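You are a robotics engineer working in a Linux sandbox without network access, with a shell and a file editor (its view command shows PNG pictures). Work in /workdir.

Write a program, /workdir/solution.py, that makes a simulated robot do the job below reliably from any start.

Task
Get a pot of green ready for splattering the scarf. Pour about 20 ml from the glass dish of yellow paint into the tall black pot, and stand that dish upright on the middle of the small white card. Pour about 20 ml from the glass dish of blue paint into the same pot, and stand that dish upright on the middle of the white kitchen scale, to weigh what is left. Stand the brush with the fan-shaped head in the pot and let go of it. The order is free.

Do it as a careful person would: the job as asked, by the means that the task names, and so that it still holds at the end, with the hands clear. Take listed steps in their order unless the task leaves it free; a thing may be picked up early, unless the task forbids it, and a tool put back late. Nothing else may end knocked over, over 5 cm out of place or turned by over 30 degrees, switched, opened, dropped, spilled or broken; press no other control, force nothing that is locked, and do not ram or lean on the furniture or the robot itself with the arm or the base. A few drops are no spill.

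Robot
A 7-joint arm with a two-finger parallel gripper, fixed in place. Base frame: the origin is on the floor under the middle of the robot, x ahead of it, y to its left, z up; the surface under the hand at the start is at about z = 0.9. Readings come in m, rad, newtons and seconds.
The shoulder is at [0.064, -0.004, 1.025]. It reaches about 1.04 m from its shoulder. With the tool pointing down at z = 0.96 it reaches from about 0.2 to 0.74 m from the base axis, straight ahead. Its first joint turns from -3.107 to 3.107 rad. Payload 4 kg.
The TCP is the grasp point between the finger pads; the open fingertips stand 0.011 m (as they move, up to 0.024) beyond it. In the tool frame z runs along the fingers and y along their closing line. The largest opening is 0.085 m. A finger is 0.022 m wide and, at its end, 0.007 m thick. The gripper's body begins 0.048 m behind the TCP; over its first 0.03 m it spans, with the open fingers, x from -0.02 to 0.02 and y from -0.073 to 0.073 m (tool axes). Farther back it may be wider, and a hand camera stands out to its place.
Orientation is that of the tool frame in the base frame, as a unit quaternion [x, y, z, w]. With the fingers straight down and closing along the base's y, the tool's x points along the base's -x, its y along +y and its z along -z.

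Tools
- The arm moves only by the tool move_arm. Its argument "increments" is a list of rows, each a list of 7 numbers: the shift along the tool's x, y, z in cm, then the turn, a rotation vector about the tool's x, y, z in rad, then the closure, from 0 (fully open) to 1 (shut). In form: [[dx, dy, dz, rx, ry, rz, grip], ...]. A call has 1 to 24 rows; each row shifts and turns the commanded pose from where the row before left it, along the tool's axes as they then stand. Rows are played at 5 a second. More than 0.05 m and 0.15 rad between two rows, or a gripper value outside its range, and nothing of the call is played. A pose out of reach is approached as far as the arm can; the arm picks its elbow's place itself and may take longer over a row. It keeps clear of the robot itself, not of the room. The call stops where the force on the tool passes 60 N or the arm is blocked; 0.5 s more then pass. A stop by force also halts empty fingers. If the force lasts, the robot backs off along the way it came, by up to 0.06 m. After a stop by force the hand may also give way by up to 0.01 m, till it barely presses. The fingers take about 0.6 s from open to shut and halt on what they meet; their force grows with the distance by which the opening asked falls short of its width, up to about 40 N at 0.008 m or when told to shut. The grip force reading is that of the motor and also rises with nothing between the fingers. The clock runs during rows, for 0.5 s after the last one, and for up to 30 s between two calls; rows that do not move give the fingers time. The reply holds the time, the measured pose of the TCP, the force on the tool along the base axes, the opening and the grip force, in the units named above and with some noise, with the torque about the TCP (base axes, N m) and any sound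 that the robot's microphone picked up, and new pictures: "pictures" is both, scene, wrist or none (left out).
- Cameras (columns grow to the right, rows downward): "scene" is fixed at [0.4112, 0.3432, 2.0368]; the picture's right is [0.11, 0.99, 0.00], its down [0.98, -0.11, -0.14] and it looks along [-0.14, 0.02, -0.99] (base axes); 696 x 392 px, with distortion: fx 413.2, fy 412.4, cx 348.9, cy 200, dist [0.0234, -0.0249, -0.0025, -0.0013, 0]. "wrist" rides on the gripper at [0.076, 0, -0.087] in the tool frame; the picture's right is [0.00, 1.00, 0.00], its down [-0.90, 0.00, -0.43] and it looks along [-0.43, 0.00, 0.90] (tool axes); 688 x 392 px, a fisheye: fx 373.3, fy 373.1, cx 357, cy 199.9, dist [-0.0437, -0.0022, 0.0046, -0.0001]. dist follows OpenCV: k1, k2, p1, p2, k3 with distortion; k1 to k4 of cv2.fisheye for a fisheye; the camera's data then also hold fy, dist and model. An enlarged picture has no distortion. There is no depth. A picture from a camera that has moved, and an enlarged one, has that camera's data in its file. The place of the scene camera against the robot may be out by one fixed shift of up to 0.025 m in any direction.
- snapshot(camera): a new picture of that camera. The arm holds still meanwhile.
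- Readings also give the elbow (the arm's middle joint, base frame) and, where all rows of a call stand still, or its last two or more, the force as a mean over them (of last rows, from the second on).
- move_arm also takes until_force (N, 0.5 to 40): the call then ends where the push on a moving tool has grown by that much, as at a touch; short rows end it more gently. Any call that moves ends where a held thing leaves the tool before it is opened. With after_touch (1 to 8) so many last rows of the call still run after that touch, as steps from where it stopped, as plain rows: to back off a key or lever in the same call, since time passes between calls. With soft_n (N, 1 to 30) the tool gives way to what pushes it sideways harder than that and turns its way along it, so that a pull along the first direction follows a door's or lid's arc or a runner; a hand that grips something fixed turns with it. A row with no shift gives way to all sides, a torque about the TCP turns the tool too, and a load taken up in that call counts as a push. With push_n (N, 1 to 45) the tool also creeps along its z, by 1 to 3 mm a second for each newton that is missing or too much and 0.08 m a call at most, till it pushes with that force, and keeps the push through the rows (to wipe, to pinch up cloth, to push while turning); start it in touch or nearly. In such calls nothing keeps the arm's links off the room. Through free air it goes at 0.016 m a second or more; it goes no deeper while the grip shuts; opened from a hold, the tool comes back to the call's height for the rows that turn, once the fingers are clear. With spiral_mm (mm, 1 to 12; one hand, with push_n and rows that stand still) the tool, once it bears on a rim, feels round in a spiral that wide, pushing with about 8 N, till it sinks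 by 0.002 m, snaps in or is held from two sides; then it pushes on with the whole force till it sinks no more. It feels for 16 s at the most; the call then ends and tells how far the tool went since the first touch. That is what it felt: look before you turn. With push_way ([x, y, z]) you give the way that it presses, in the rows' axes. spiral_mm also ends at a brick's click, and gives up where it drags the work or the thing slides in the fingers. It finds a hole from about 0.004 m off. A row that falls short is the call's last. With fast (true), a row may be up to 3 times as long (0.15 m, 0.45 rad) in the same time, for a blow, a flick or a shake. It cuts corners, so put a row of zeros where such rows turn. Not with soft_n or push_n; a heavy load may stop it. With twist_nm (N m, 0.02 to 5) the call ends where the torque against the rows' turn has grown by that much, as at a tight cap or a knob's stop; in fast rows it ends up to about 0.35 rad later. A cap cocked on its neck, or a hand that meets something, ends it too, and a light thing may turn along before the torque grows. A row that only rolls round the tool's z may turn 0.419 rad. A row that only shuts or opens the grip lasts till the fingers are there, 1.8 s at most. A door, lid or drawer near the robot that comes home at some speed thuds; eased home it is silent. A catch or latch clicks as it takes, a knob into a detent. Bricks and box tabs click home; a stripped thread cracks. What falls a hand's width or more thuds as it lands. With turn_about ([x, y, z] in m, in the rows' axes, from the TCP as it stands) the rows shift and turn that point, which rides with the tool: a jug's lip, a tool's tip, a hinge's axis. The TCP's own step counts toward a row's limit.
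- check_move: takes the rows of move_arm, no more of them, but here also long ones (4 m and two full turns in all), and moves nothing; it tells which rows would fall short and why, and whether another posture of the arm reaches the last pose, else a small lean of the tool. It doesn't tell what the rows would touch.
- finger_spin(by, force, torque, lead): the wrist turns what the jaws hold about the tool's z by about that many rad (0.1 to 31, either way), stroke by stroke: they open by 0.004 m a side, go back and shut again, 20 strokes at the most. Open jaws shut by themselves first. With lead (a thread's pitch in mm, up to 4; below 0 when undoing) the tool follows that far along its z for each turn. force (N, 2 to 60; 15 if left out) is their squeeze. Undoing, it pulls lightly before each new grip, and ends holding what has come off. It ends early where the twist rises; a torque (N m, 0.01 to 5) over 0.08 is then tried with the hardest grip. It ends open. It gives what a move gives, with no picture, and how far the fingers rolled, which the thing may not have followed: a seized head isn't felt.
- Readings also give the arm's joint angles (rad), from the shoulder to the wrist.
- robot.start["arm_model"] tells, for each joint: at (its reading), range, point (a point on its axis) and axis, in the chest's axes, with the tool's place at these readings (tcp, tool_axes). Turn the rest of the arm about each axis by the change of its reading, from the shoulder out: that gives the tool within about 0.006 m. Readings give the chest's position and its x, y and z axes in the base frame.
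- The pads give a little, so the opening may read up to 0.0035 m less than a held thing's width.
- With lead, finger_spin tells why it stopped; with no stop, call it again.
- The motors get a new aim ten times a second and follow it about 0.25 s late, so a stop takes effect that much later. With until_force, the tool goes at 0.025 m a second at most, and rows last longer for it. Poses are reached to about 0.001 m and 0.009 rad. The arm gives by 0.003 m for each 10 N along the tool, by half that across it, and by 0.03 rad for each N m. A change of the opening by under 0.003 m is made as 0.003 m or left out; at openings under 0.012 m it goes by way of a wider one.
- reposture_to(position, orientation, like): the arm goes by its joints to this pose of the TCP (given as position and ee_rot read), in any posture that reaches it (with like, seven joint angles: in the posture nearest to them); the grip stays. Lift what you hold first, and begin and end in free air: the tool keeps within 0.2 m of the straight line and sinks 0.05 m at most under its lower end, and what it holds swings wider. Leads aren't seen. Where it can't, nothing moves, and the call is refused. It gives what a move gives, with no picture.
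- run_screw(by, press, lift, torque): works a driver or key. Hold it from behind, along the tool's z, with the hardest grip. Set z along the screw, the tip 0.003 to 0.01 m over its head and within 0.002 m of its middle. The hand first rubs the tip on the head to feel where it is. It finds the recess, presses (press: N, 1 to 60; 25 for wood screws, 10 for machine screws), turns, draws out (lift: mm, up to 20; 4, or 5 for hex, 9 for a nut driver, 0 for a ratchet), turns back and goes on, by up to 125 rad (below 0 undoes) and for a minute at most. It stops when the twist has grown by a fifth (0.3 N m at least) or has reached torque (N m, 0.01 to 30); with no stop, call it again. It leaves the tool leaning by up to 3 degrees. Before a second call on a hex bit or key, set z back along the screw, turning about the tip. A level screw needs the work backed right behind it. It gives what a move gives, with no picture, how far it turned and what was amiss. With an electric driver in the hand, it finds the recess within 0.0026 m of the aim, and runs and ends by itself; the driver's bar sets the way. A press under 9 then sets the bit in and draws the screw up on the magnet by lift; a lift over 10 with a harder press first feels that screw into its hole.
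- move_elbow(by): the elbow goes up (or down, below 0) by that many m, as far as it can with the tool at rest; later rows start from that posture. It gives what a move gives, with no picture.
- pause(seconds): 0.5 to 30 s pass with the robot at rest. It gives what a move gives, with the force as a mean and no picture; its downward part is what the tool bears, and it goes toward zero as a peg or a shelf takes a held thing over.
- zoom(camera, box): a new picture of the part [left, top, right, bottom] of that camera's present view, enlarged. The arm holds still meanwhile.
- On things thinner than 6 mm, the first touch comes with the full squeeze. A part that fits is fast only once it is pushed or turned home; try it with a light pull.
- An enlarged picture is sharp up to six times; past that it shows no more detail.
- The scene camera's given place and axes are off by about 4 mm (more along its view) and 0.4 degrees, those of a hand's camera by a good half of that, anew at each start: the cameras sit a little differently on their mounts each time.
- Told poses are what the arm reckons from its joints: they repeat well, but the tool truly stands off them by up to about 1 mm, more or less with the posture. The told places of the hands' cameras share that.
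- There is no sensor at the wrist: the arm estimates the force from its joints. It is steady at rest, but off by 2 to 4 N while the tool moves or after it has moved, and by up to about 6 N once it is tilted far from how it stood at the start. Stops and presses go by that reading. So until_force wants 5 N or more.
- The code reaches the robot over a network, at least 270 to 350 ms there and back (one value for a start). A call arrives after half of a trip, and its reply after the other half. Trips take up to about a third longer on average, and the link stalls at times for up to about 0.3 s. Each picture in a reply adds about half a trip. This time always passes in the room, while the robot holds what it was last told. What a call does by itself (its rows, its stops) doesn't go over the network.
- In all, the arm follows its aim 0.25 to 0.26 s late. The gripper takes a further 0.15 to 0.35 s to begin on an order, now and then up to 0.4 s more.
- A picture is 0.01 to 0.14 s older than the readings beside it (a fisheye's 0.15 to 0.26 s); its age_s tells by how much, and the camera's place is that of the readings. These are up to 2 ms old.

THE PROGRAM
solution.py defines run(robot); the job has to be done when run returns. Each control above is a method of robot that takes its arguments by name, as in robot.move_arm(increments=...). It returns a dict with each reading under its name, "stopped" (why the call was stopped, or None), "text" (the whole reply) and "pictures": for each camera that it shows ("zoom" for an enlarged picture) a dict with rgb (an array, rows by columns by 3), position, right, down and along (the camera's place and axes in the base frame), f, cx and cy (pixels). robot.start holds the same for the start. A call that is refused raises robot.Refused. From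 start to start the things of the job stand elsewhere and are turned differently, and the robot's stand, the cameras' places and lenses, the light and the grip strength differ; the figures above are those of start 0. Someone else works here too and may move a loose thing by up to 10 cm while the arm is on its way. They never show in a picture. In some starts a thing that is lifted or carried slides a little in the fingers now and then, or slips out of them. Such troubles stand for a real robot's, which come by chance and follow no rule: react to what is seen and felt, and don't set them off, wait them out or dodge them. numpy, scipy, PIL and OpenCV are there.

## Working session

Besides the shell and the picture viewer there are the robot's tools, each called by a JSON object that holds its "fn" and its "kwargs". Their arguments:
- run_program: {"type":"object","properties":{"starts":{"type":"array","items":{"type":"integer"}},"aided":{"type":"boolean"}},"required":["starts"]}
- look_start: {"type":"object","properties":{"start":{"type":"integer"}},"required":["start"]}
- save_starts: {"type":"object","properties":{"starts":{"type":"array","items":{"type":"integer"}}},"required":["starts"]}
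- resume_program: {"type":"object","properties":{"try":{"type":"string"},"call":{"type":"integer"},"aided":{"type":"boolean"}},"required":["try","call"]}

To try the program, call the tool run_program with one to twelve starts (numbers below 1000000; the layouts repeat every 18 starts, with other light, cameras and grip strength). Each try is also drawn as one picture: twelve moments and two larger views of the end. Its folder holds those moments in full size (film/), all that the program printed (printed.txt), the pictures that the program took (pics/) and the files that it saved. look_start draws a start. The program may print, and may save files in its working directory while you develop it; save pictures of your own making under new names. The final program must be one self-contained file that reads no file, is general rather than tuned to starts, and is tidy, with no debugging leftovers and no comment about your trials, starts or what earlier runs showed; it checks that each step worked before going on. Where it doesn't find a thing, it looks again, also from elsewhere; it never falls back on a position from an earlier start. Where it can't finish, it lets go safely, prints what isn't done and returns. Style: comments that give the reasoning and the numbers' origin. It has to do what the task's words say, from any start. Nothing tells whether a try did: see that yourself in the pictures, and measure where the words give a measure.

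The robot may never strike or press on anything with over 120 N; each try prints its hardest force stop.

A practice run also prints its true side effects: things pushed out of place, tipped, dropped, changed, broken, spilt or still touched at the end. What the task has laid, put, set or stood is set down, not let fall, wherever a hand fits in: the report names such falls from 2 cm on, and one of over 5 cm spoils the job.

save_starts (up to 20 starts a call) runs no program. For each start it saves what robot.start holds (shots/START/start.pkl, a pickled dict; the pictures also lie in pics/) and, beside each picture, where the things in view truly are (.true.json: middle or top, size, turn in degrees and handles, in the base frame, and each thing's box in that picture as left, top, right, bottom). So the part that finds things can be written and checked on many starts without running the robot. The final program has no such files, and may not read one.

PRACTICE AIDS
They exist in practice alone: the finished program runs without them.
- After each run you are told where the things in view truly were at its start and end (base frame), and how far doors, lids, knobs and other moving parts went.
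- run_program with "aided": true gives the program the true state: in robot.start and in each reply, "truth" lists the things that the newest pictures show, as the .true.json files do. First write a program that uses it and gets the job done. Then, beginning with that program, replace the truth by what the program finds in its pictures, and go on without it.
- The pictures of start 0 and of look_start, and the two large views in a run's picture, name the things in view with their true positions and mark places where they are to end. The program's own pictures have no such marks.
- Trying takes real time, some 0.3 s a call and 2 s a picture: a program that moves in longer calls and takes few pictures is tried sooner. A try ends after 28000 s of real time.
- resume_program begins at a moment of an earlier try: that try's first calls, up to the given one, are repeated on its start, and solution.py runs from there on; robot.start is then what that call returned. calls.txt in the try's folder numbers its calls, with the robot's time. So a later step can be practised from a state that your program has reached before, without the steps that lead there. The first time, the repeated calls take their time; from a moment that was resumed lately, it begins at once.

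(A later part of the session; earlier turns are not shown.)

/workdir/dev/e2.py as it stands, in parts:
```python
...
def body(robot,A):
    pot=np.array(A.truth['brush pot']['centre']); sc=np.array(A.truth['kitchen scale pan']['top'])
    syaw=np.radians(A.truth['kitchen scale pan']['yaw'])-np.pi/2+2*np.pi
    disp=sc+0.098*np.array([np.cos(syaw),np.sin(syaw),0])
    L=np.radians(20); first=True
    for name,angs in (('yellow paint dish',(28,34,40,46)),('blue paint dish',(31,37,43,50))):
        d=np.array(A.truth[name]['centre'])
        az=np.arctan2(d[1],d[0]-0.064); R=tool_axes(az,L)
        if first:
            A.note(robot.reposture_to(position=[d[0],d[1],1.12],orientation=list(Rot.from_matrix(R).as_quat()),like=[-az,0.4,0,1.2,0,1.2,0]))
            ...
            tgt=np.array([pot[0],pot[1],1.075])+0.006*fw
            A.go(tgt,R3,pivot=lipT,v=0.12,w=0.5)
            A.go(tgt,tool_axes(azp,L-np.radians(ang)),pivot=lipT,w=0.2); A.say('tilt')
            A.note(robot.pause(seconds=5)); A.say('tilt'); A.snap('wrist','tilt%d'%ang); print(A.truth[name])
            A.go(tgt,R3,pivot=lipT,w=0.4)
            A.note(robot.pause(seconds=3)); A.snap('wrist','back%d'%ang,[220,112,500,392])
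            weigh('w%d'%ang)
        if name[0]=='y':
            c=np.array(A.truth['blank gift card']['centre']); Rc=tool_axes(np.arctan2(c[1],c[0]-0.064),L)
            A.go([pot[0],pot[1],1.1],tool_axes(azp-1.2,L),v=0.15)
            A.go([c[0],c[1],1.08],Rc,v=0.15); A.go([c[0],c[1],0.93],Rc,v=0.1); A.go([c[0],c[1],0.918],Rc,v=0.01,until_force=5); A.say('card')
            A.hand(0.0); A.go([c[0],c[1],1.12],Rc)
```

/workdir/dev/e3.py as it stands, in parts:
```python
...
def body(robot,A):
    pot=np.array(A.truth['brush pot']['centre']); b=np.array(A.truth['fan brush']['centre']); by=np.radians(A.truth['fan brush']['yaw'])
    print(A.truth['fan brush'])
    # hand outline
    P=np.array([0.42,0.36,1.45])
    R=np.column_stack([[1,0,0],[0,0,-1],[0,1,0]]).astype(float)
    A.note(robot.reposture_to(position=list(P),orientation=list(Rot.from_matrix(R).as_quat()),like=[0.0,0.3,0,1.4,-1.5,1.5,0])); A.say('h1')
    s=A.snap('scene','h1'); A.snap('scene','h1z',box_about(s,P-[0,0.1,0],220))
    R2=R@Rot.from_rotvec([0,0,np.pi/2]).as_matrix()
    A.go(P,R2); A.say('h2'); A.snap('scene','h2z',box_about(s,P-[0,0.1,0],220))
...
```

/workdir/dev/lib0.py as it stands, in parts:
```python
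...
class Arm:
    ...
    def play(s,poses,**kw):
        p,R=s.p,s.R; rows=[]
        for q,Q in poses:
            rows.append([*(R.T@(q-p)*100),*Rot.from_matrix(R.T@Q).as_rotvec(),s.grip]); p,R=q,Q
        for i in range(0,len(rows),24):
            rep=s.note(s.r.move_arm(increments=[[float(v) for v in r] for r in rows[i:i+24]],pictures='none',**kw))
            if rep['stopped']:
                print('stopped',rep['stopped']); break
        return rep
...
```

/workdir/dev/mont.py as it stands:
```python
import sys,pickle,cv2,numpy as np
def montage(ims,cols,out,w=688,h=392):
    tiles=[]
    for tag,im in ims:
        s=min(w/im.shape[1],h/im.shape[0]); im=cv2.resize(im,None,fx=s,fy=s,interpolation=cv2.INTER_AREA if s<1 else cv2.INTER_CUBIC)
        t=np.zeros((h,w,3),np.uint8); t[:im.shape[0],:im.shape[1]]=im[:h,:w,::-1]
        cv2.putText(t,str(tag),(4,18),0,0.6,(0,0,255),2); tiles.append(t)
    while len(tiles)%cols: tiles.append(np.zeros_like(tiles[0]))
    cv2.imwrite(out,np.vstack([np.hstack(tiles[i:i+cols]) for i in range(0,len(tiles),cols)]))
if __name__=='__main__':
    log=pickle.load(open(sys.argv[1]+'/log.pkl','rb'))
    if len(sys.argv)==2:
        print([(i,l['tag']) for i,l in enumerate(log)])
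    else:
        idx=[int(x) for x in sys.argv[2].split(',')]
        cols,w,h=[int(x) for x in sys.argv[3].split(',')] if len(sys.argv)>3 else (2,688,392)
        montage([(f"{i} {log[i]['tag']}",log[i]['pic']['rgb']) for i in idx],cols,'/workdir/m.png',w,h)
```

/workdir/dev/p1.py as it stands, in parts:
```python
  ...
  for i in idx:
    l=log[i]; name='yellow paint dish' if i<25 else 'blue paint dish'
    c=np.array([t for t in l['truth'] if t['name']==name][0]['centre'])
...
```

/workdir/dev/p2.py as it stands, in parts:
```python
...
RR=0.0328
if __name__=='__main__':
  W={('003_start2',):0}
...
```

```bash
cd /workdir/dev; cat > a_head.py <<'EOF'
"""Mix a pot of green: 20 ml of yellow, 20 ml of blue, then the fan brush.

Things are found in top-down views made from the cameras' pictures, and found
again just before they are used, as they may have been moved.  A dish is dosed
by its tilt: the paint's level tells how much it holds, and a dish held at a
given tilt runs down to a known rest.  The level is read again afterwards.

Lengths are in m and angles in rad, in the base frame, unless said otherwise.
The hand's attitude is given by `yaw`, the compass direction of its camera side
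(tool x), and `lean`, by how much the fingers point towards that side.
"""
import cv2
import numpy as np
from scipy import ndimage
from scipy.spatial.transform import Rotation

UP = np.array([0.0, 0.0, 1.0])

# The things' sizes, as measured in the cameras' pictures.
TABLE_Z = 0.900
DISH_RADIUS, DISH_HEIGHT = 0.0345, 0.036
RING_RADIUS = 0.0328          # the dark line that shows on the glass rim
BORE_RADIUS = 0.0301          # the dish's inner wall
POT_RADIUS, POT_TOP, POT_FLOOR = 0.040, TABLE_Z + 0.125, TABLE_Z + 0.008
CARD_SIZE, CARD_TOP = (0.127, 0.089), TABLE_Z + 0.001
SCALE_SIZE, SCALE_TOP = (0.220, 0.170), TABLE_Z + 0.018
PAN_SHIFT = 0.018             # the display takes one end, so the pan lies off centre
BRUSH_LENGTH, BRUSH_Z = 0.189, TABLE_Z + 0.004

# The arm, from the task's text and robot.start["arm_model"].
SHOULDER = np.array([0.064, 0.0, 1.025])
UPPER_ARM, FOREARM, HAND_LENGTH = 0.421, 0.314, 0.310


class Trouble(Exception):
    """A step did not work out, and trying it again did not help."""


def heading(yaw):
    return np.array([np.cos(yaw), np.sin(yaw), 0.0])


def outward(point):
    """The compass direction from the shoulder to a point."""
    return np.arctan2(point[1] - SHOULDER[1], point[0] - SHOULDER[0])


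def wrap(angle):
    return (angle + np.pi) % (2 * np.pi) - np.pi


def at_height(point, z):
    return np.array([point[0], point[1], z])


def apart(a, b):
    """The distance of two points as seen from above."""
    return float(np.hypot(a[0] - b[0], a[1] - b[1]))


def ramp(value, zero, one):
    """A soft threshold: 0 at `zero`, 1 at `one`."""
    return np.clip((value - zero) / (one - zero), 0.0, 1.0)


def tool_axes(yaw, lean):
    """The tool's x, y and z axes as the columns of a matrix."""
    ahead = heading(yaw)
    x = ahead * np.cos(lean) + UP * np.sin(lean)
    z = ahead * np.sin(lean) - UP * np.cos(lean)
    return np.column_stack([x, np.cross(z, x), z])


EOF
cat > b_see.py <<'EOF'
# ------------------------------------------------------------------ seeing

class Picture:
    """A camera's picture that can be asked for the colour at points in the room."""

    def __init__(self, data, reading, on_hand, load=None):
        self.data, self.on_hand, self.load = data, on_hand, load
        self.rgb = np.asarray(data["rgb"], np.float32)
        self.eye = np.asarray(data["position"], float)
        self.tcp = np.asarray(reading["position"], float)
        self.axes = Rotation.from_quat(reading["ee_rot"]).as_matrix()
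        self.elbow = np.asarray(reading["elbow"], float)
        self.opening = reading["opening"]

    def pixels(self, points):
        """Columns and rows of points, by OpenCV's lens models."""
        cam = self.data
        x, y, z = ((points - self.eye) @ np.asarray(cam[k]) for k in ("right", "down", "along"))
        k = cam.get("dist")
        if k is not None and cam.get("model") == "fisheye":
            r = np.hypot(x, y) + 1e-9
            t = np.arctan2(r, z)
            gain = t * np.polyval([k[3], k[2], k[1], k[0], 1.0], t * t) / r
            a, b = x * gain, y * gain
        else:
            z = np.maximum(z, 1e-3)
            a, b = x / z, y / z
            if k is not None:
                r2 = np.minimum(a * a + b * b, 2.0)   # the polynomial folds back far outside
                gain = np.polyval([k[4], k[1], k[0], 1.0], r2)
                a, b = (a * gain + 2 * k[2] * a * b + k[3] * (r2 + 2 * a * a),
                        b * gain + 2 * k[3] * a * b + k[2] * (r2 + 2 * b * b))
        return cam["cx"] + cam["f"] * a, cam["cy"] + cam.get("fy", cam["f"]) * b

    def colours(self, points):
        """The colours at a grid of points, and whether each lies inside the picture."""
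        u, v = self.pixels(points)
        rows, columns = self.rgb.shape[:2]
        inside = (u >= 1) & (u <= columns - 2) & (v >= 1) & (v <= rows - 2)
        rgb = cv2.remap(self.rgb, u.astype(np.float32), v.astype(np.float32),
                        cv2.INTER_LINEAR, borderMode=cv2.BORDER_REPLICATE)
        return rgb, inside

    def hidden(self, points):
        """Which points the robot itself, or what it holds, keeps from this camera."""
        rays = points - self.eye
        rays /= np.linalg.norm(rays, axis=-1, keepdims=True)

        def passes(centre, radius):
            to_centre = centre - self.eye
            return to_centre @ to_centre - (rays @ to_centre) ** 2 < radius ** 2

        if not self.on_hand:
            wrist = self.tcp - HAND_LENGTH * self.axes[:, 2]
            links = ((self.tcp - 0.04 * self.axes[:, 2], wrist, 0.07),
                     (wrist, self.elbow, 0.05), (self.elbow, SHOULDER, 0.05))
            return np.any([passes(a + (b - a) * s, radius) for a, b, radius in links
                           for s in np.linspace(0, 1, 8)], axis=0)
        # The fingers fill the view below their tips, but for the gap between them.
        eye, way = (self.eye - self.tcp) @ self.axes, rays @ self.axes
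        x_at_tips = eye[0] + way[..., 0] * (0.026 - eye[2]) / np.maximum(way[..., 2], 1e-3)
        y_at_pads = way[..., 1] * (eye[0] + 0.012) / np.maximum(-way[..., 0], 1e-3)
        half_gap = 0.0 if self.load else self.opening / 2 - 0.006
        hidden = (x_at_tips < 0.018) & (np.abs(y_at_pads) >= half_gap)
        if self.load == "dish":
            hidden |= passes(self.tcp - 0.010 * UP, 0.041)
        elif self.load == "brush":
            hidden |= np.abs(way[..., 1]) < 0.075     # 1 cm a side at the handle's distance
        return hidden | (rays[..., 2] > -0.45)        # grazing views are too smeared to use

    def paper(self):
        """The colour of the table's brown paper, which all other colours are judged against."""
        pixels = self.rgb[::3, ::3].reshape(-1, 3)
        tint = -np.diff(np.log(pixels + 4), axis=1)
        brown = np.all((tint > 0.1) & (tint < 0.55), axis=1) & (pixels[:, 1] > 45)
        return np.median(pixels[brown], axis=0) if brown.sum() > 50 else pixels.mean(axis=0)


def paint_index(rgb, colour):
    """Near 0 for paper, white and grey in any light; about 1 or more for this paint."""
    r, g, b = np.moveaxis(np.log(rgb + 8), -1, 0)
    return 2 * g - b - r if colour == "yellow" else b - r


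class TopView:
    """What a picture shows of a level plane within the arm's reach, as a map."""

    STEP = 0.0025             # about the scene camera's pixel on the table

    def __init__(self, picture, z, reach=0.85):
        coarse = self.grid(np.arange(-0.3, 0.9, 0.02), np.arange(-0.9, 0.9, 0.02), z)
        shown = coarse[picture.colours(coarse)[1] & ~picture.hidden(coarse)]
        low, high = (shown.min(0), shown.max(0)) if len(shown) else (coarse[0, 0],) * 2
        self.points = self.grid(*(np.arange(low[i] - 0.06, high[i] + 0.06, self.STEP)
                                  for i in (0, 1)), z)
        self.rgb, inside = picture.colours(self.points)
        self.seen = (inside & ~picture.hidden(self.points)).astype(np.float32)
        self.paper = picture.paper()
        self.bright = self.rgb / self.paper
        # How far a colour's tint has come on the way from grey (0) to the paper's (1).
        tint = -np.diff(np.log(self.rgb + 4), axis=-1)
        paper_tint = -np.diff(np.log(self.paper + 4))
        brown = tint @ paper_tint / (paper_tint @ paper_tint + 1e-6)
        self.white = ramp(brown, 0.7, 0.4) * ramp(self.bright[..., 2], 1.0, 1.35)
        on_paper = (np.abs(brown - 1.1) < 0.5) * self.seen
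        window = (int(0.3 / self.STEP),) * 2
        on_table = cv2.blur(on_paper, window) > 0.25 * cv2.blur(self.seen, window)
        radius = np.hypot(self.points[..., 0], self.points[..., 1])
        self.allowed = on_table & (radius > 0.25) & (radius < reach)

    @staticmethod
    def grid(xs, ys, z):
        return np.stack([*np.meshgrid(xs, ys), np.full((len(ys), len(xs)), z)], axis=-1)

    def offsets(self, size, yaw=0.0):
        """A pattern's cells, as distances from its middle along and across `yaw`."""
        n = int(size / self.STEP) + 1
        x, y = np.meshgrid(*[np.arange(-n, n + 1) * self.STEP] * 2)
        return x * np.cos(yaw) + y * np.sin(yaw), y * np.cos(yaw) - x * np.sin(yaw)

    def mean(self, values, cells, unseen):
        """The mean of `values` under a pattern, at each place; unseen cells count `unseen`."""
        filled = ((values - unseen) * self.seen).astype(np.float32)
        weights = cells.astype(np.float32) / cells.sum()
        return cv2.filter2D(filled, -1, weights, borderType=cv2.BORDER_CONSTANT) + unseen

    def contrast(self, values, inner, outer):
        """1 where `values` fill the inner cells and none of the outer; unseen parts give 0.3."""
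        return self.mean(values, inner, 0.65) - self.mean(values, outer, 0.35)

    def peak(self, score):
        """The best score and its place: the middle of its plateau."""
        score = np.where(self.allowed, score, -1.0)
        best = np.unravel_index(score.argmax(), score.shape)
        labels, _ = ndimage.label(score > score[best] - 0.04)
        return float(score[best]), self.points[labels == labels[best]].mean(axis=0)


class Place:
    """Where a thing is; `yaw` is the direction of its length, if it has one."""

    def __init__(self, point, yaw=0.0, score=0.0):
        self.point, self.yaw, self.score = np.asarray(point, float), yaw, score


def find_dish(picture, colour):
    """A disc of paint as wide as a dish's bore."""
    view = TopView(picture, TABLE_Z + 0.02)
    radius = np.hypot(*view.offsets(0.055))
    paint = ramp(paint_index(view.rgb, colour), 0.35, 0.6) * (view.bright.max(-1) > 0.7)
    score, point = view.peak(view.contrast(paint, radius < 0.030, np.abs(radius - 0.048) < 0.005))
    return Place(point, score=score) if score > 0.6 else None


def find_pot(picture):
    """The pot's dark mouth.  Its glossy outside mirrors the table and is of no use."""
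    view = TopView(picture, POT_TOP, reach=0.78)
    radius = np.hypot(*view.offsets(0.055))
    dark = ramp(view.bright.mean(-1), 0.5, 0.3)
    score, point = view.peak(view.contrast(dark, radius < 0.036, np.abs(radius - 0.046) < 0.005))
    return Place(point, score=score) if score > 0.52 else None


def find_white_rectangle(view, size):
    """Only a band along the outline counts, so a thing standing in the middle does no harm."""
    found = []
    for yaw in np.radians(np.arange(0, 180, 5)):
        along, across = view.offsets(np.hypot(*size) / 2 + 0.015, yaw)
        beyond = np.maximum(np.abs(along) - size[0] / 2, np.abs(across) - size[1] / 2)
        score, point = view.peak(view.contrast(view.white, np.abs(beyond + 0.006) < 0.005,
                                               np.abs(beyond - 0.007) < 0.006))
        found.append(Place(point, yaw, score))
    best = max(found, key=lambda place: place.score)
    return best if best.score > 0.62 else None


def find_card(picture):
    return find_white_rectangle(TopView(picture, CARD_TOP), CARD_SIZE)


def find_scale(picture):
    """The scale's body; `yaw` points from its display to its pan."""
    view = TopView(picture, SCALE_TOP)
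    scale = find_white_rectangle(view, SCALE_SIZE)
    if scale is None:
        return None
    offset = view.points - scale.point
    along, across = offset @ heading(scale.yaw), offset @ heading(scale.yaw + np.pi / 2)
    marked = {}
    for side in (1, -1):
        end = (np.abs(side * along - 0.085) < 0.015) & (np.abs(across) < 0.068)
        if view.seen[end].mean() > 0.9:
            red = view.rgb[end][:, 0]
            marked[side] = np.mean(red < 0.85 * np.percentile(red, 70))
    # Display and button cover a third of their end, the maker's name a twentieth of the other.
    if len(marked) == 2:
        display = max(marked, key=marked.get)
    elif marked:
        (side, share), = marked.items()
        display = side if share > 0.18 else -side
    else:
        display = -np.sign(np.cos(scale.yaw - outward(scale.point)))   # facing its user
    scale.yaw += np.pi * (display > 0)
    return scale


def find_brush(picture):
    """The brush's middle; `yaw` points from its tail to its head."""
    view = TopView(picture, BRUSH_Z)
    # The handle is a thin ridge in the blue channel, which the brown paper is poor in.
    blue = np.log(view.rgb[..., 2] + 8)
    ridge = ramp(blue - cv2.morphologyEx(blue, cv2.MORPH_OPEN, np.ones((7, 7))), 0.1, 0.45)
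    found = []
    for yaw in np.radians(np.arange(0, 180, 4)):
        along, across = view.offsets(0.075, yaw)
        beside = view.mean(np.maximum(view.white, ridge),
                           (np.abs(along) < 0.07) & (np.abs(np.abs(across) - 0.012) < 0.004), 0.35)
        score, point = view.peak(view.mean(ridge, (np.abs(along) < 0.07) & (np.abs(across) < 0.002),
                                           0.3) - beside)
        found.append(Place(point, yaw, score))
    brush = max(found, key=lambda place: place.score)
    return trace_brush(picture, brush) if brush.score > 0.45 else None


def trace_brush(picture, brush):
    """Lay the line exactly on the handle, then tell the head from the tail."""
    along, across = np.arange(-0.15, 0.15, 0.001), np.arange(-0.016, 0.0161, 0.0005)
    middle = np.abs(across) < 0.008
    for _ in range(3):
        ahead, left = heading(brush.yaw), heading(brush.yaw + np.pi / 2)
        points = brush.point + along[:, None, None] * ahead + across[None, :, None] * left
        rgb, inside = picture.colours(points)
        seen = inside & ~picture.hidden(points)
        blue = np.log(rgb[..., 2] + 8)
        ground = np.maximum(blue[:, :8].mean(1), blue[:, -8:].mean(1))
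        handle = ramp(blue - ground[:, None], 0.15, 0.45) * seen * middle
        weight = handle.sum(1) * (np.abs(along) < 0.06)
        if np.count_nonzero(weight) < 30:
            return None
        slope, shift = np.polyfit(along, handle @ across / (handle.sum(1) + 1e-6), 1, w=weight)
        brush.point, brush.yaw = brush.point + shift * left, brush.yaw + np.arctan(slope)
    white = handle.max(1)
    bristles = (ramp(paint_index(rgb, "yellow"), 0.08, 0.25) * seen)[:, np.abs(across) < 0.01].mean(1)

    def between(values, way, tail, near, far):
        from_tail = (along - tail) * way
        return values[(from_tail >= near) & (from_tail < far)].mean()

    # From the tail: nothing before it, 14 cm of white, a metal ferrule, 2 cm of tan bristles.
    fit, way, tail = max(
        (between(white, way, tail, 0, 0.14) + between(white, way, tail, 0, 0.01) / 2
         - between(white, way, tail, -0.01, 0) / 2 - between(white, way, tail, 0.172, 0.187) / 2
         + between(bristles, way, tail, 0.172, 0.187), way, tail)
        for way in (1, -1) for tail in -way * np.arange(0.04, 0.125, 0.001))
    if between(bristles, way, tail, 0.172, 0.187) < 0.15:
        return None
    return Place(brush.point + (tail + way * BRUSH_LENGTH / 2) * heading(brush.yaw),
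                 brush.yaw + np.pi * (way < 0), fit)


FINDERS = {"yellow": lambda picture: find_dish(picture, "yellow"),
           "blue": lambda picture: find_dish(picture, "blue"),
           "pot": find_pot, "card": find_card, "scale": find_scale, "brush": find_brush}


EOF
cat > t1.py <<'EOF'
import pickle,json,sys,time
exec(open('a_head.py').read()+open('b_see.py').read())
N={'yellow':'yellow paint dish','blue':'blue paint dish','pot':'brush pot','card':'blank gift card','scale':'kitchen scale pan','brush':'fan brush'}
def truth_of(things):
    T={}
    for k,n in N.items():
        for t in things:
            if t['name']==n:
                c=np.array(t.get('centre',t.get('top'))); y=np.radians(t['yaw'])
                if k=='scale': y+=np.pi/2; c=c-0.018*heading(y)
                T[k]=(c,y)
    return T
def report(pic,T,keys=N):
    o=[]
    for k in keys:
        f=FINDERS[k](pic)
        if f is None: o.append(f'{k[:3]} ----------------'); continue
        if k not in T: o.append(f'{k[:3]} ?{np.round(f.point[:2],2)}'); continue
        e=(f.point-T[k][0])[:2]*1000
        a=np.degrees(wrap(f.yaw-T[k][1])) if k in('scale','brush') else 0
        o.append('%s %4.0f %4.0f %3.0f %.2f'%(k[:3],e[0],e[1],a,f.score))
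    return ' | '.join(o)
if __name__=='__main__':
  for cam in ('scene','wrist'):
    for i in (range(18) if len(sys.argv)<2 else map(int,sys.argv[1:])):
        s=pickle.load(open(f'../shots/{i}/start.pkl','rb'))
        T=truth_of(json.load(open(f'../shots/{i}/pics/000_scene.true.json'))['things'])
        t0=time.time()
        print(cam[0],'%2d'%i,report(Picture(s['pictures'][cam],s,cam=='wrist'),T),'%.1fs'%(time.time()-t0))
EOF
python3 t1.py
```

```text
s  0 yel   -2   10   0 1.00 | blu   -7   16   0 1.00 | pot   -4   12   0 0.98 | car   -2    5   0 0.90 | sca  -10   17   0 0.82 | bru   -8   13   0 1.74 3.5s
s  1 yel   13   -2   0 1.00 | blu   11   -1   0 1.00 | pot   12   -1   0 0.97 | car   17   -6   0 0.92 | sca   10   -2   0 0.93 | bru ---------------- 3.6s
s  2 yel    8   11   0 1.00 | blu    5   13   0 1.00 | pot    6   11   0 0.97 | car   12    9   0 0.72 | sca    2   13   0 0.89 | bru    5   12   1 1.90 3.4s
s  3 yel    3   -4   0 1.00 | blu   -2    2   0 1.00 | pot    3   -1   0 0.96 | car    4   -7   0 0.83 | sca   -3    4   0 0.73 | bru ---------------- 3.3s
s  4 yel  -13    6   0 1.00 | blu  -13   12   0 1.00 | pot  -13    9   0 0.98 | car  -16    2   0 0.91 | sca  -12   14   0 0.90 | bru  -16    6  -0 1.92 3.1s
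s  5 yel    4    6   0 1.00 | blu    2    8   0 1.00 | pot    4    5   0 0.95 | car    5    4   0 0.78 | sca    2    6   0 0.90 | bru   -1    5   0 1.88 3.1s
s  6 yel    0    2   0 1.00 | blu   -2    8   0 1.00 | pot   -1    5   0 0.98 | car    2   -1   0 0.88 | sca   -2    8   0 0.69 | bru   -3   -0  -0 1.88 3.5s
s  7 yel  -11   -6   0 1.00 | blu ---------------- | pot  -13   -3   0 0.78 | car  -10  -12   0 0.73 | sca  -17    6   0 0.65 | bru ---------------- 3.4s
s  8 yel    7   -4   0 1.00 | blu    5   -3   0 0.97 | pot    7   -5   0 0.96 | car    9   -6   0 0.94 | sca    7   -4   0 0.81 | bru    7   -7  -1 2.15 4.0s
s  9 yel   -6  -11   0 1.00 | blu  -12   -5   0 1.00 | pot   -7   -9   0 0.96 | car   -6  -15   0 0.84 | sca  -12   -7   0 0.79 | bru  -11  -12  -0 1.79 3.9s
s 10 yel    7   -2   0 0.75 | blu    2   -2   0 1.00 | pot    6   -3   0 0.99 | car ---------------- | sca    1    0   0 0.87 | bru ---------------- 3.5s
s 11 yel  -11    7   0 1.00 | blu  -15    9   0 0.99 | pot  -13    7   0 0.97 | car  -11    5   0 0.90 | sca  -16   10   0 0.88 | bru ---------------- 3.5s
s 12 yel   -2   16   0 1.00 | blu   -5   20   0 0.99 | pot   -4   17   0 0.96 | car   -2   13   0 0.95 | sca   -5   19   0 0.95 | bru ---------------- 3.9s
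s 13 yel  -17   -8   0 1.00 | blu  -20   -6   0 0.99 | pot  -17   -8   0 0.98 | car  -16  -11   0 0.92 | sca  -21   -7   0 0.87 | bru  -17  -11   0 1.82 3.8s
s 14 yel   -5    5   0 1.00 | blu  -10    9   0 1.00 | pot   -6    6   0 0.99 | car   -5    4   0 0.90 | sca  -13   12   0 0.87 | bru ---------------- 3.2s
s 15 yel    3   -8   0 1.00 | blu   -0   -3   0 0.99 | pot    4   -6   0 0.97 | car    5   -9   0 0.97 | sca    1   -4   0 0.89 | bru    1   -8   0 2.24 3.4s
s 16 yel   -8    6   0 1.00 | blu   -8    9   0 0.99 | pot   -8    5   0 0.94 | car   -7    4   0 0.91 | sca   -8    7   0 0.90 | bru  -12    9   0 1.93 3.5s
s 17 yel   13  -10   0 1.00 | blu    9   -8   0 1.00 | pot   13   -9   0 0.98 | car   14  -12   0 0.87 | sca    9   -8   0 0.87 | bru    9   -8   0 1.67 4.3s
w  0 yel ---------------- | blu   -1   11   0 0.99 | pot    1    8   0 0.92 | car    2    5   0 0.66 | sca ---------------- | bru   -2    8  -0 1.97 2.5s
w  1 yel   -1   -1   0 0.99 | blu   -1    3   0 0.99 | pot   -1   -0   0 0.68 | car ---------------- | sca ---------------- | bru ---------------- 2.0s
w  2 yel   -4   -4   0 0.72 | blu   -1   -2   0 0.97 | pot   -1   -3   0 0.72 | car ---------------- | sca ---------------- | bru   -2   -0   0 1.83 2.3s
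w  3 yel    3   -1   0 1.00 | blu    1    2   0 1.00 | pot    2    0   0 0.81 | car ---------------- | sca ---------------- | bru    2   -2   0 1.60 2.3s
w  4 yel    1    0   0 0.99 | blu ---------------- | pot    1    2   0 0.58 | car   -4    0   0 0.67 | sca ---------------- | bru   -2    0   0 1.85 1.9s
w  5 yel ---------------- | blu    1    0   0 0.97 | pot    1    4   0 0.84 | car   -1    2   0 0.94 | sca ---------------- | bru   -2    3   0 2.08 1.9s
w  6 yel   -1    2   0 0.97 | blu    1   -0   0 0.99 | pot   -3    3   0 0.82 | car   -4   10   0 0.76 | sca    1   -1   0 0.90 | bru   -1    3  -1 1.59 1.9s
w  7 yel   -2   -5   0 0.82 | blu   -2   -4   0 1.00 | pot   -3   -4   0 0.94 | car ---------------- | sca ---------------- | bru   -6   -3   1 1.70 2.1s
w  8 yel   -4    0   0 1.00 | blu    0    1   0 0.98 | pot   -1    0   0 0.59 | car -326  708   0 0.62 | sca   -2   -1   0 0.80 | bru ---------------- 2.1s
w  9 yel ---------------- | blu   -0  -11   0 0.86 | pot ---------------- | car   -4   -4   0 0.78 | sca ---------------- | bru    0   -3   0 1.68 1.9s
w 10 yel    5   -2   0 1.00 | blu ---------------- | pot    4   -3   0 0.96 | car    3   -2   0 0.86 | sca ---------------- | bru ---------------- 1.9s
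w 11 yel   -1    2   0 0.95 | blu   -4    2   0 0.60 | pot   -4    2   0 0.87 | car ---------------- | sca ---------------- | bru ---------------- 1.8s
w 12 yel   -2    1   0 0.93 | blu ---------------- | pot   -4   -1   0 0.85 | car ---------------- | sca   -3   -4   0 0.63 | bru ---------------- 2.1s
w 13 yel ---------------- | blu   -1   -5   0 0.98 | pot    2    2   0 0.59 | car   -2   -1   0 0.91 | sca ---------------- | bru    1   -1   1 1.89 1.9s
w 14 yel ---------------- | blu   -4  -12   0 0.83 | pot ---------------- | car ---------------- | sca ---------------- | bru ---------------- 1.9s
w 15 yel    1   -0   0 0.98 | blu    1    2   0 0.98 | pot    4    1   0 0.64 | car    0   -1   0 0.92 | sca    2   -2   0 0.73 | bru   -1   -0   0 1.65 2.2s
w 16 yel   -2   -7   0 0.95 | blu   -1   -0   0 0.98 | pot ---------------- | car   -3   -5   0 0.67 | sca ---------------- | bru   -6    1  -0 2.07 2.3s
w 17 yel    0   -3   0 0.96 | blu    0   -3   0 0.97 | pot   -1   -3   0 0.57 | car ---------------- | sca    0   -6   0 0.71 | bru ---------------- 2.2s
```

```bash
cd /workdir/dev; python3 - <<'EOF'
s=open('b_see.py').read()
s=s.replace('''        y_at_pads = way[..., 1] * (eye[0] + 0.012) / np.maximum(-way[..., 0], 1e-3)
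        half_gap = 0.0 if self.load else self.opening / 2 - 0.006
        hidden = (x_at_tips < 0.018) & (np.abs(y_at_pads) >= half_gap)
''','''        y_at_pads = np.abs(way[..., 1]) * (eye[0] + 0.012) / np.maximum(-way[..., 0], 1e-3)
        half_gap = 0.0 if self.load else self.opening / 2 - 0.006
        hidden = (x_at_tips < 0.018) & (y_at_pads >= half_gap) & (y_at_pads < 0.12)
''')
s=s.replace('''    if between(bristles, way, tail, 0.172, 0.187) < 0.15:
        return None
''','''    # The scene camera is too far off to show bristles; it only says where to look.
    if picture.on_hand and between(bristles, way, tail, 0.172, 0.187) < 0.15:
        return None
''')
open('b_see.py','w').write(s)
EOF
cat > c_gauge.py <<'EOF'
# ---------------------------------------------------------- gauging a dish

class Rim:
    """A dish's rim: its middle, and its pitch (above 0: the side towards `yaw` hangs low)."""

    def __init__(self, centre, yaw, pitch=0.0):
        self.centre, self.yaw, self.pitch = np.asarray(centre, float), yaw, pitch
        self.left = heading(yaw + np.pi / 2)
        self.ahead = heading(yaw) * np.cos(pitch) - UP * np.sin(pitch)
        self.axis = np.cross(self.ahead, self.left)

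    def spokes(self, angles):
        return np.outer(np.cos(angles), self.ahead) + np.outer(np.sin(angles), self.left)


def fit_rim(picture, guess, free_pitch=False):
    """Fit the dark ring on the rim; its known radius gives the distance too."""
    angles = np.linspace(0, 2 * np.pi, 120, endpoint=False)
    step = 0.0001

    def ring_response(rim, radii):
        points = rim.centre + rim.spokes(angles)[:, None] * radii[None, :, None]
        rgb, inside = picture.colours(points)
        light = ndimage.gaussian_filter1d(np.log(rgb.max(-1) + 15), 3, axis=1)
        flanks = np.minimum(np.roll(light, 13, 1), np.roll(light, -13, 1))   # ring: 1.6 mm wide
        return points, np.clip(flanks - light, 0, 0.6) * inside

    # First the circle, shifted and scaled, that gathers the most of the ring.
    rim = guess
    for grain in (0.0009, 0.0003):
        radii = RING_RADIUS + np.arange(-25 * grain, 25 * grain, step)
        response = ndimage.gaussian_filter1d(ring_response(rim, radii)[1], 0.6 * grain / step, axis=1)
        grid = np.arange(-10, 11) * grain
        shifts = np.stack(np.meshgrid(grid, grid, grid / 2), axis=-1).reshape(-1, 3)
        circles = RING_RADIUS + shifts @ [np.cos(angles), np.sin(angles), np.ones_like(angles)]
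        cells = np.clip(np.rint((circles - radii[0]) / step).astype(int), 0, len(radii) - 1)
        dx, dy, dr = shifts[response[np.arange(len(angles)), cells].sum(1).argmax()]
        apparent = rim.centre + dx * rim.ahead + dy * rim.left
        rim = Rim(picture.eye + (apparent - picture.eye) * RING_RADIUS / (RING_RADIUS + dr),
                  rim.yaw, rim.pitch)
    # Then the pose that puts the ring's point on each spoke at the ring's radius.
    for _ in range(3):
        points, response = ring_response(rim, RING_RADIUS + np.arange(-28, 29) * step)
        weights = response[:, 13:-13] ** 2
        clear = weights.max(1) > 0.2 ** 2
        if clear.sum() < 30:
            return None
        found = np.einsum("ij,ijk->ik", weights[clear], points[clear, 13:-13])
        rays = found / weights[clear].sum(1, keepdims=True) - picture.eye

        def posed(x):
            return Rim(x[:3], guess.yaw, x[3] if free_pitch else guess.pitch)

        def misses(x):
            pose = posed(x)
            depth = (pose.centre - picture.eye) @ pose.axis / (rays @ pose.axis)
            hits = picture.eye + rays * depth[:, None]
            return np.linalg.norm(hits - pose.centre, axis=1) - RING_RADIUS

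        fit = least_squares(misses, [*rim.centre, rim.pitch], loss="cauchy", f_scale=0.00015,
                            x_scale=[1, 1, 1, 30])
        rim = posed(fit.x)
    return rim if np.sum(np.abs(fit.fun) < 0.0004) >= 30 else None


def paint_depth(picture, rim, colour):
    """How far the paint lies below the middle of the rim, read off the far wall.

    Paint that has wetted the wall stays there as a streaky film with a ragged
    top, so the level is the lowest edge that runs straight round the wall.
    """
    wall = rim.centre + BORE_RADIUS * rim.spokes(np.radians(np.arange(120, 241, 1.5)))
    depths = np.arange(0.004, 0.034, 0.0001)
    down = (wall[:, 2, None] - rim.centre[2] + depths) / rim.axis[2]
    rgb, inside = picture.colours(wall[:, None] - down[..., None] * rim.axis)
    change = ndimage.gaussian_filter1d(np.log(rgb + 8), 3, axis=1, order=1) * 10    # per mm
    edge = np.median(np.linalg.norm(change, axis=-1) * inside, axis=0)
    paint = np.median(paint_index(rgb, colour), axis=0)
    for i in range(len(depths) - 16, 5, -1):
        if edge[i] > 0.06 and edge[i] == edge[i - 5:i + 6].max() and paint[i + 15] > 0.5:
            return float(depths[i])
    return None


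EOF
sed -i 's/^from scipy import ndimage/from scipy import ndimage\nfrom scipy.optimize import least_squares/' a_head.py
cat > t2.py <<'EOF'
import pickle
exec(open('a_head.py').read()+open('b_see.py').read()+open('c_gauge.py').read())
sets=[('003_start2',{6:131,8:131,10:125,12:125,14:118,16:118,18:111,20:111,22:103,24:103,29:0}),('003_start4',{6:131,8:131,29:137,31:137,33:126,35:126,37:115,39:115,41:107,43:107,45:102,47:102})]
for r,idx in sets:
    log=pickle.load(open(f'../runs/{r}/log.pkl','rb'))
    for i,m in idx.items():
        l=log[i]; name='yellow' if i<25 else 'blue'
        pic=Picture(l['pic'],dict(position=l['p'],ee_rot=Rotation.from_matrix(l['R']).as_quat(),elbow=[0,0,0],opening=l['opening']),True)
        t=np.array([t for t in l['truth'] if t['name']==name+' paint dish'][0]['centre'])
        yaw=np.arctan2(l['R'][0,1],-l['R'][1,1])
        o=[]
        for fp in (False,True):
            rim=fit_rim(pic,Rim(l['p']+[0,0,0.012],yaw),fp)
            if rim is None: o.append('none'); continue
            d=paint_depth(pic,rim,name)
            o.append('%s pitch %.1f depth %s'%(np.round((rim.centre-t-[0,0,0.018])*1000,1),np.degrees(rim.pitch),d and round(d*1000,1)))
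        print(i,l['tag'],m,o)
EOF
python3 t2.py
```

```text
6 gripz 131 ['[-2.8 -0.5 -4. ] pitch 0.0 depth 19.5', '[-2.6 -0.4 -4.3] pitch 1.2 depth 19.5']
8 w0z 131 ['[-0.3  0.6 -4.1] pitch 0.0 depth 19.6', '[-0.3  0.6 -4.1] pitch 0.2 depth 19.8']
10 back28 125 ['[-0.9  0.2 -4.5] pitch 0.0 depth 14.1', '[-1.5  0.5 -4.9] pitch 2.5 depth 13.8']
12 w28z 125 ['[-0.8  0.5 -4.1] pitch 0.0 depth 21.6', '[-0.8  0.5 -4.1] pitch 0.3 depth 21.6']
14 back34 118 ['[-0.7 -0.1 -4.2] pitch 0.0 depth 24.6', '[-1.2  0.2 -4.6] pitch 2.3 depth 24.7']
16 w34z 118 ['[ 0.  -0.  -3.8] pitch 0.0 depth 24.7', '[ 0.  -0.  -3.9] pitch 0.2 depth 24.8']
18 back40 111 ['[-1.  -0.1 -3.6] pitch 0.0 depth 26.6', '[-1.2 -0.  -3.9] pitch 1.5 depth 27.0']
20 w40z 111 ['[-0.   0.5 -3.9] pitch 0.0 depth 26.3', '[-0.1  0.5 -4. ] pitch 0.4 depth 26.3']
22 back46 103 ['[-1.2  0.6 -3.8] pitch 0.0 depth 22.9', '[-1.6  0.8 -4.7] pitch 4.5 depth 24.4']
24 w46z 103 ['[-0.9  0.6 -3.8] pitch 0.0 depth 22.9', '[-0.9  0.6 -3.9] pitch 0.3 depth 23.2']
29 gripz 0 ['[-2.5 -1.6 -4.4] pitch 0.0 depth 17.8', '[-2.5 -1.5 -4.3] pitch -0.2 depth 17.8']
6 gripz 131 ['[-1.9 -3.2  2.7] pitch 0.0 depth 21.1', '[-1.7 -3.2  2.3] pitch 1.7 depth 21.3']
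8 w0z 131 ['[1.1 0.8 2.7] pitch 0.0 depth 18.6', '[1.1 0.8 2.7] pitch 0.3 depth 18.6']
29 gripz 137 ['[-1.  -3.4  2.4] pitch 0.0 depth 17.2', '[-0.9 -3.4  2.7] pitch -0.6 depth 17.8']
31 w0z 137 ['[0.2 1.  2.5] pitch 0.0 depth 17.2', '[0.1 1.1 2.5] pitch 0.6 depth 17.2']
33 back31 126 ['[ 1.  -1.4  2.2] pitch 0.0 depth 21.7', '[ 1.  -1.4  2.2] pitch -0.0 depth 20.2']
35 w31z 126 ['[0.8 1.5 2.5] pitch 0.0 depth 20.8', '[0.8 1.5 2.5] pitch -0.0 depth 20.8']
37 back37 115 ['[ 1.3 -1.5  2.5] pitch 0.0 depth 24.8', '[ 1.3 -1.4  2.3] pitch 0.5 depth 24.8']
39 w37z 115 ['[1.2 1.4 2.4] pitch 0.0 depth 24.8', '[1.2 1.4 2.4] pitch 0.1 depth 24.8']
41 back43 107 ['[ 1.8 -1.2  2.8] pitch 0.0 depth 24.2', '[ 1.8 -1.2  2.9] pitch -0.4 depth 27.0']
43 w43z 107 ['[1.1 1.1 2.6] pitch 0.0 depth 24.3', '[1.  1.1 2.5] pitch 0.7 depth 23.9']
45 back50 102 ['[ 1.6 -0.9  2.5] pitch 0.0 depth None', '[ 1.6 -0.9  2.7] pitch -0.4 depth None']
47 w50z 102 ['[0.7 1.2 2.6] pitch 0.0 depth None', '[0.7 1.2 2.6] pitch 0.2 depth None']
```

```bash
cd /workdir/dev; cat > t3.py <<'EOF'
import pickle
from mont import montage
exec(open('a_head.py').read()+open('b_see.py').read()+open('c_gauge.py').read())
def tile(pic,rim,colour):
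    wall = rim.centre + BORE_RADIUS * rim.spokes(np.radians(np.arange(110, 251, 0.7)))
    depths = np.arange(0.004, 0.034, 0.0002)
    down = (wall[:, 2, None] - rim.centre[2] + depths) / rim.axis[2]
    rgb, inside = pic.colours(wall[:, None] - down[..., None] * rim.axis)
    change = ndimage.gaussian_filter1d(np.log(rgb + 8), 1.5, axis=1, order=1) * 5
    edge = np.median(np.linalg.norm(change, axis=-1) * inside, axis=0)
    pi=paint_index(rgb, colour); paint = np.median(pi, axis=0); p25=np.percentile(pi,20,axis=0)
    im=np.full((len(depths),340,3),255,np.uint8); im[:,:len(wall)]=rgb.transpose(1,0,2)
    for v,c,k in ((edge,(255,0,0),120),(paint,(0,0,255),80),(p25,(0,160,0),80)):
        cv2.polylines(im,[np.column_stack([205+np.clip(v*k,0,134),np.arange(len(v))]).astype(np.int32)],False,c,1)
    return im
if __name__=='__main__':
  sets=[('003_start2',{6:131,8:131,10:125,12:125,14:118,16:118,18:111,20:111,22:103,24:103,29:0}),('003_start4',{8:131,31:137,33:126,35:126,37:115,39:115,41:107,43:107,47:102})]
  ims=[]
  for r,idx in sets:
    log=pickle.load(open(f'../runs/{r}/log.pkl','rb'))
    for i,m in idx.items():
        l=log[i]; name='yellow' if i<25 else 'blue'
        pic=Picture(l['pic'],dict(position=l['p'],ee_rot=Rotation.from_matrix(l['R']).as_quat(),elbow=[0,0,0],opening=l['opening']),True)
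        yaw=np.arctan2(l['R'][0,1],-l['R'][1,1])
        rim=fit_rim(pic,Rim(l['p']+[0,0,0.012],yaw),True)
        ims.append((f"{l['tag']} {m}",tile(pic,rim,name)))
  montage(ims,4,'../m.png',344,154)
EOF
python3 t3.py
```

```text
(no output)
```

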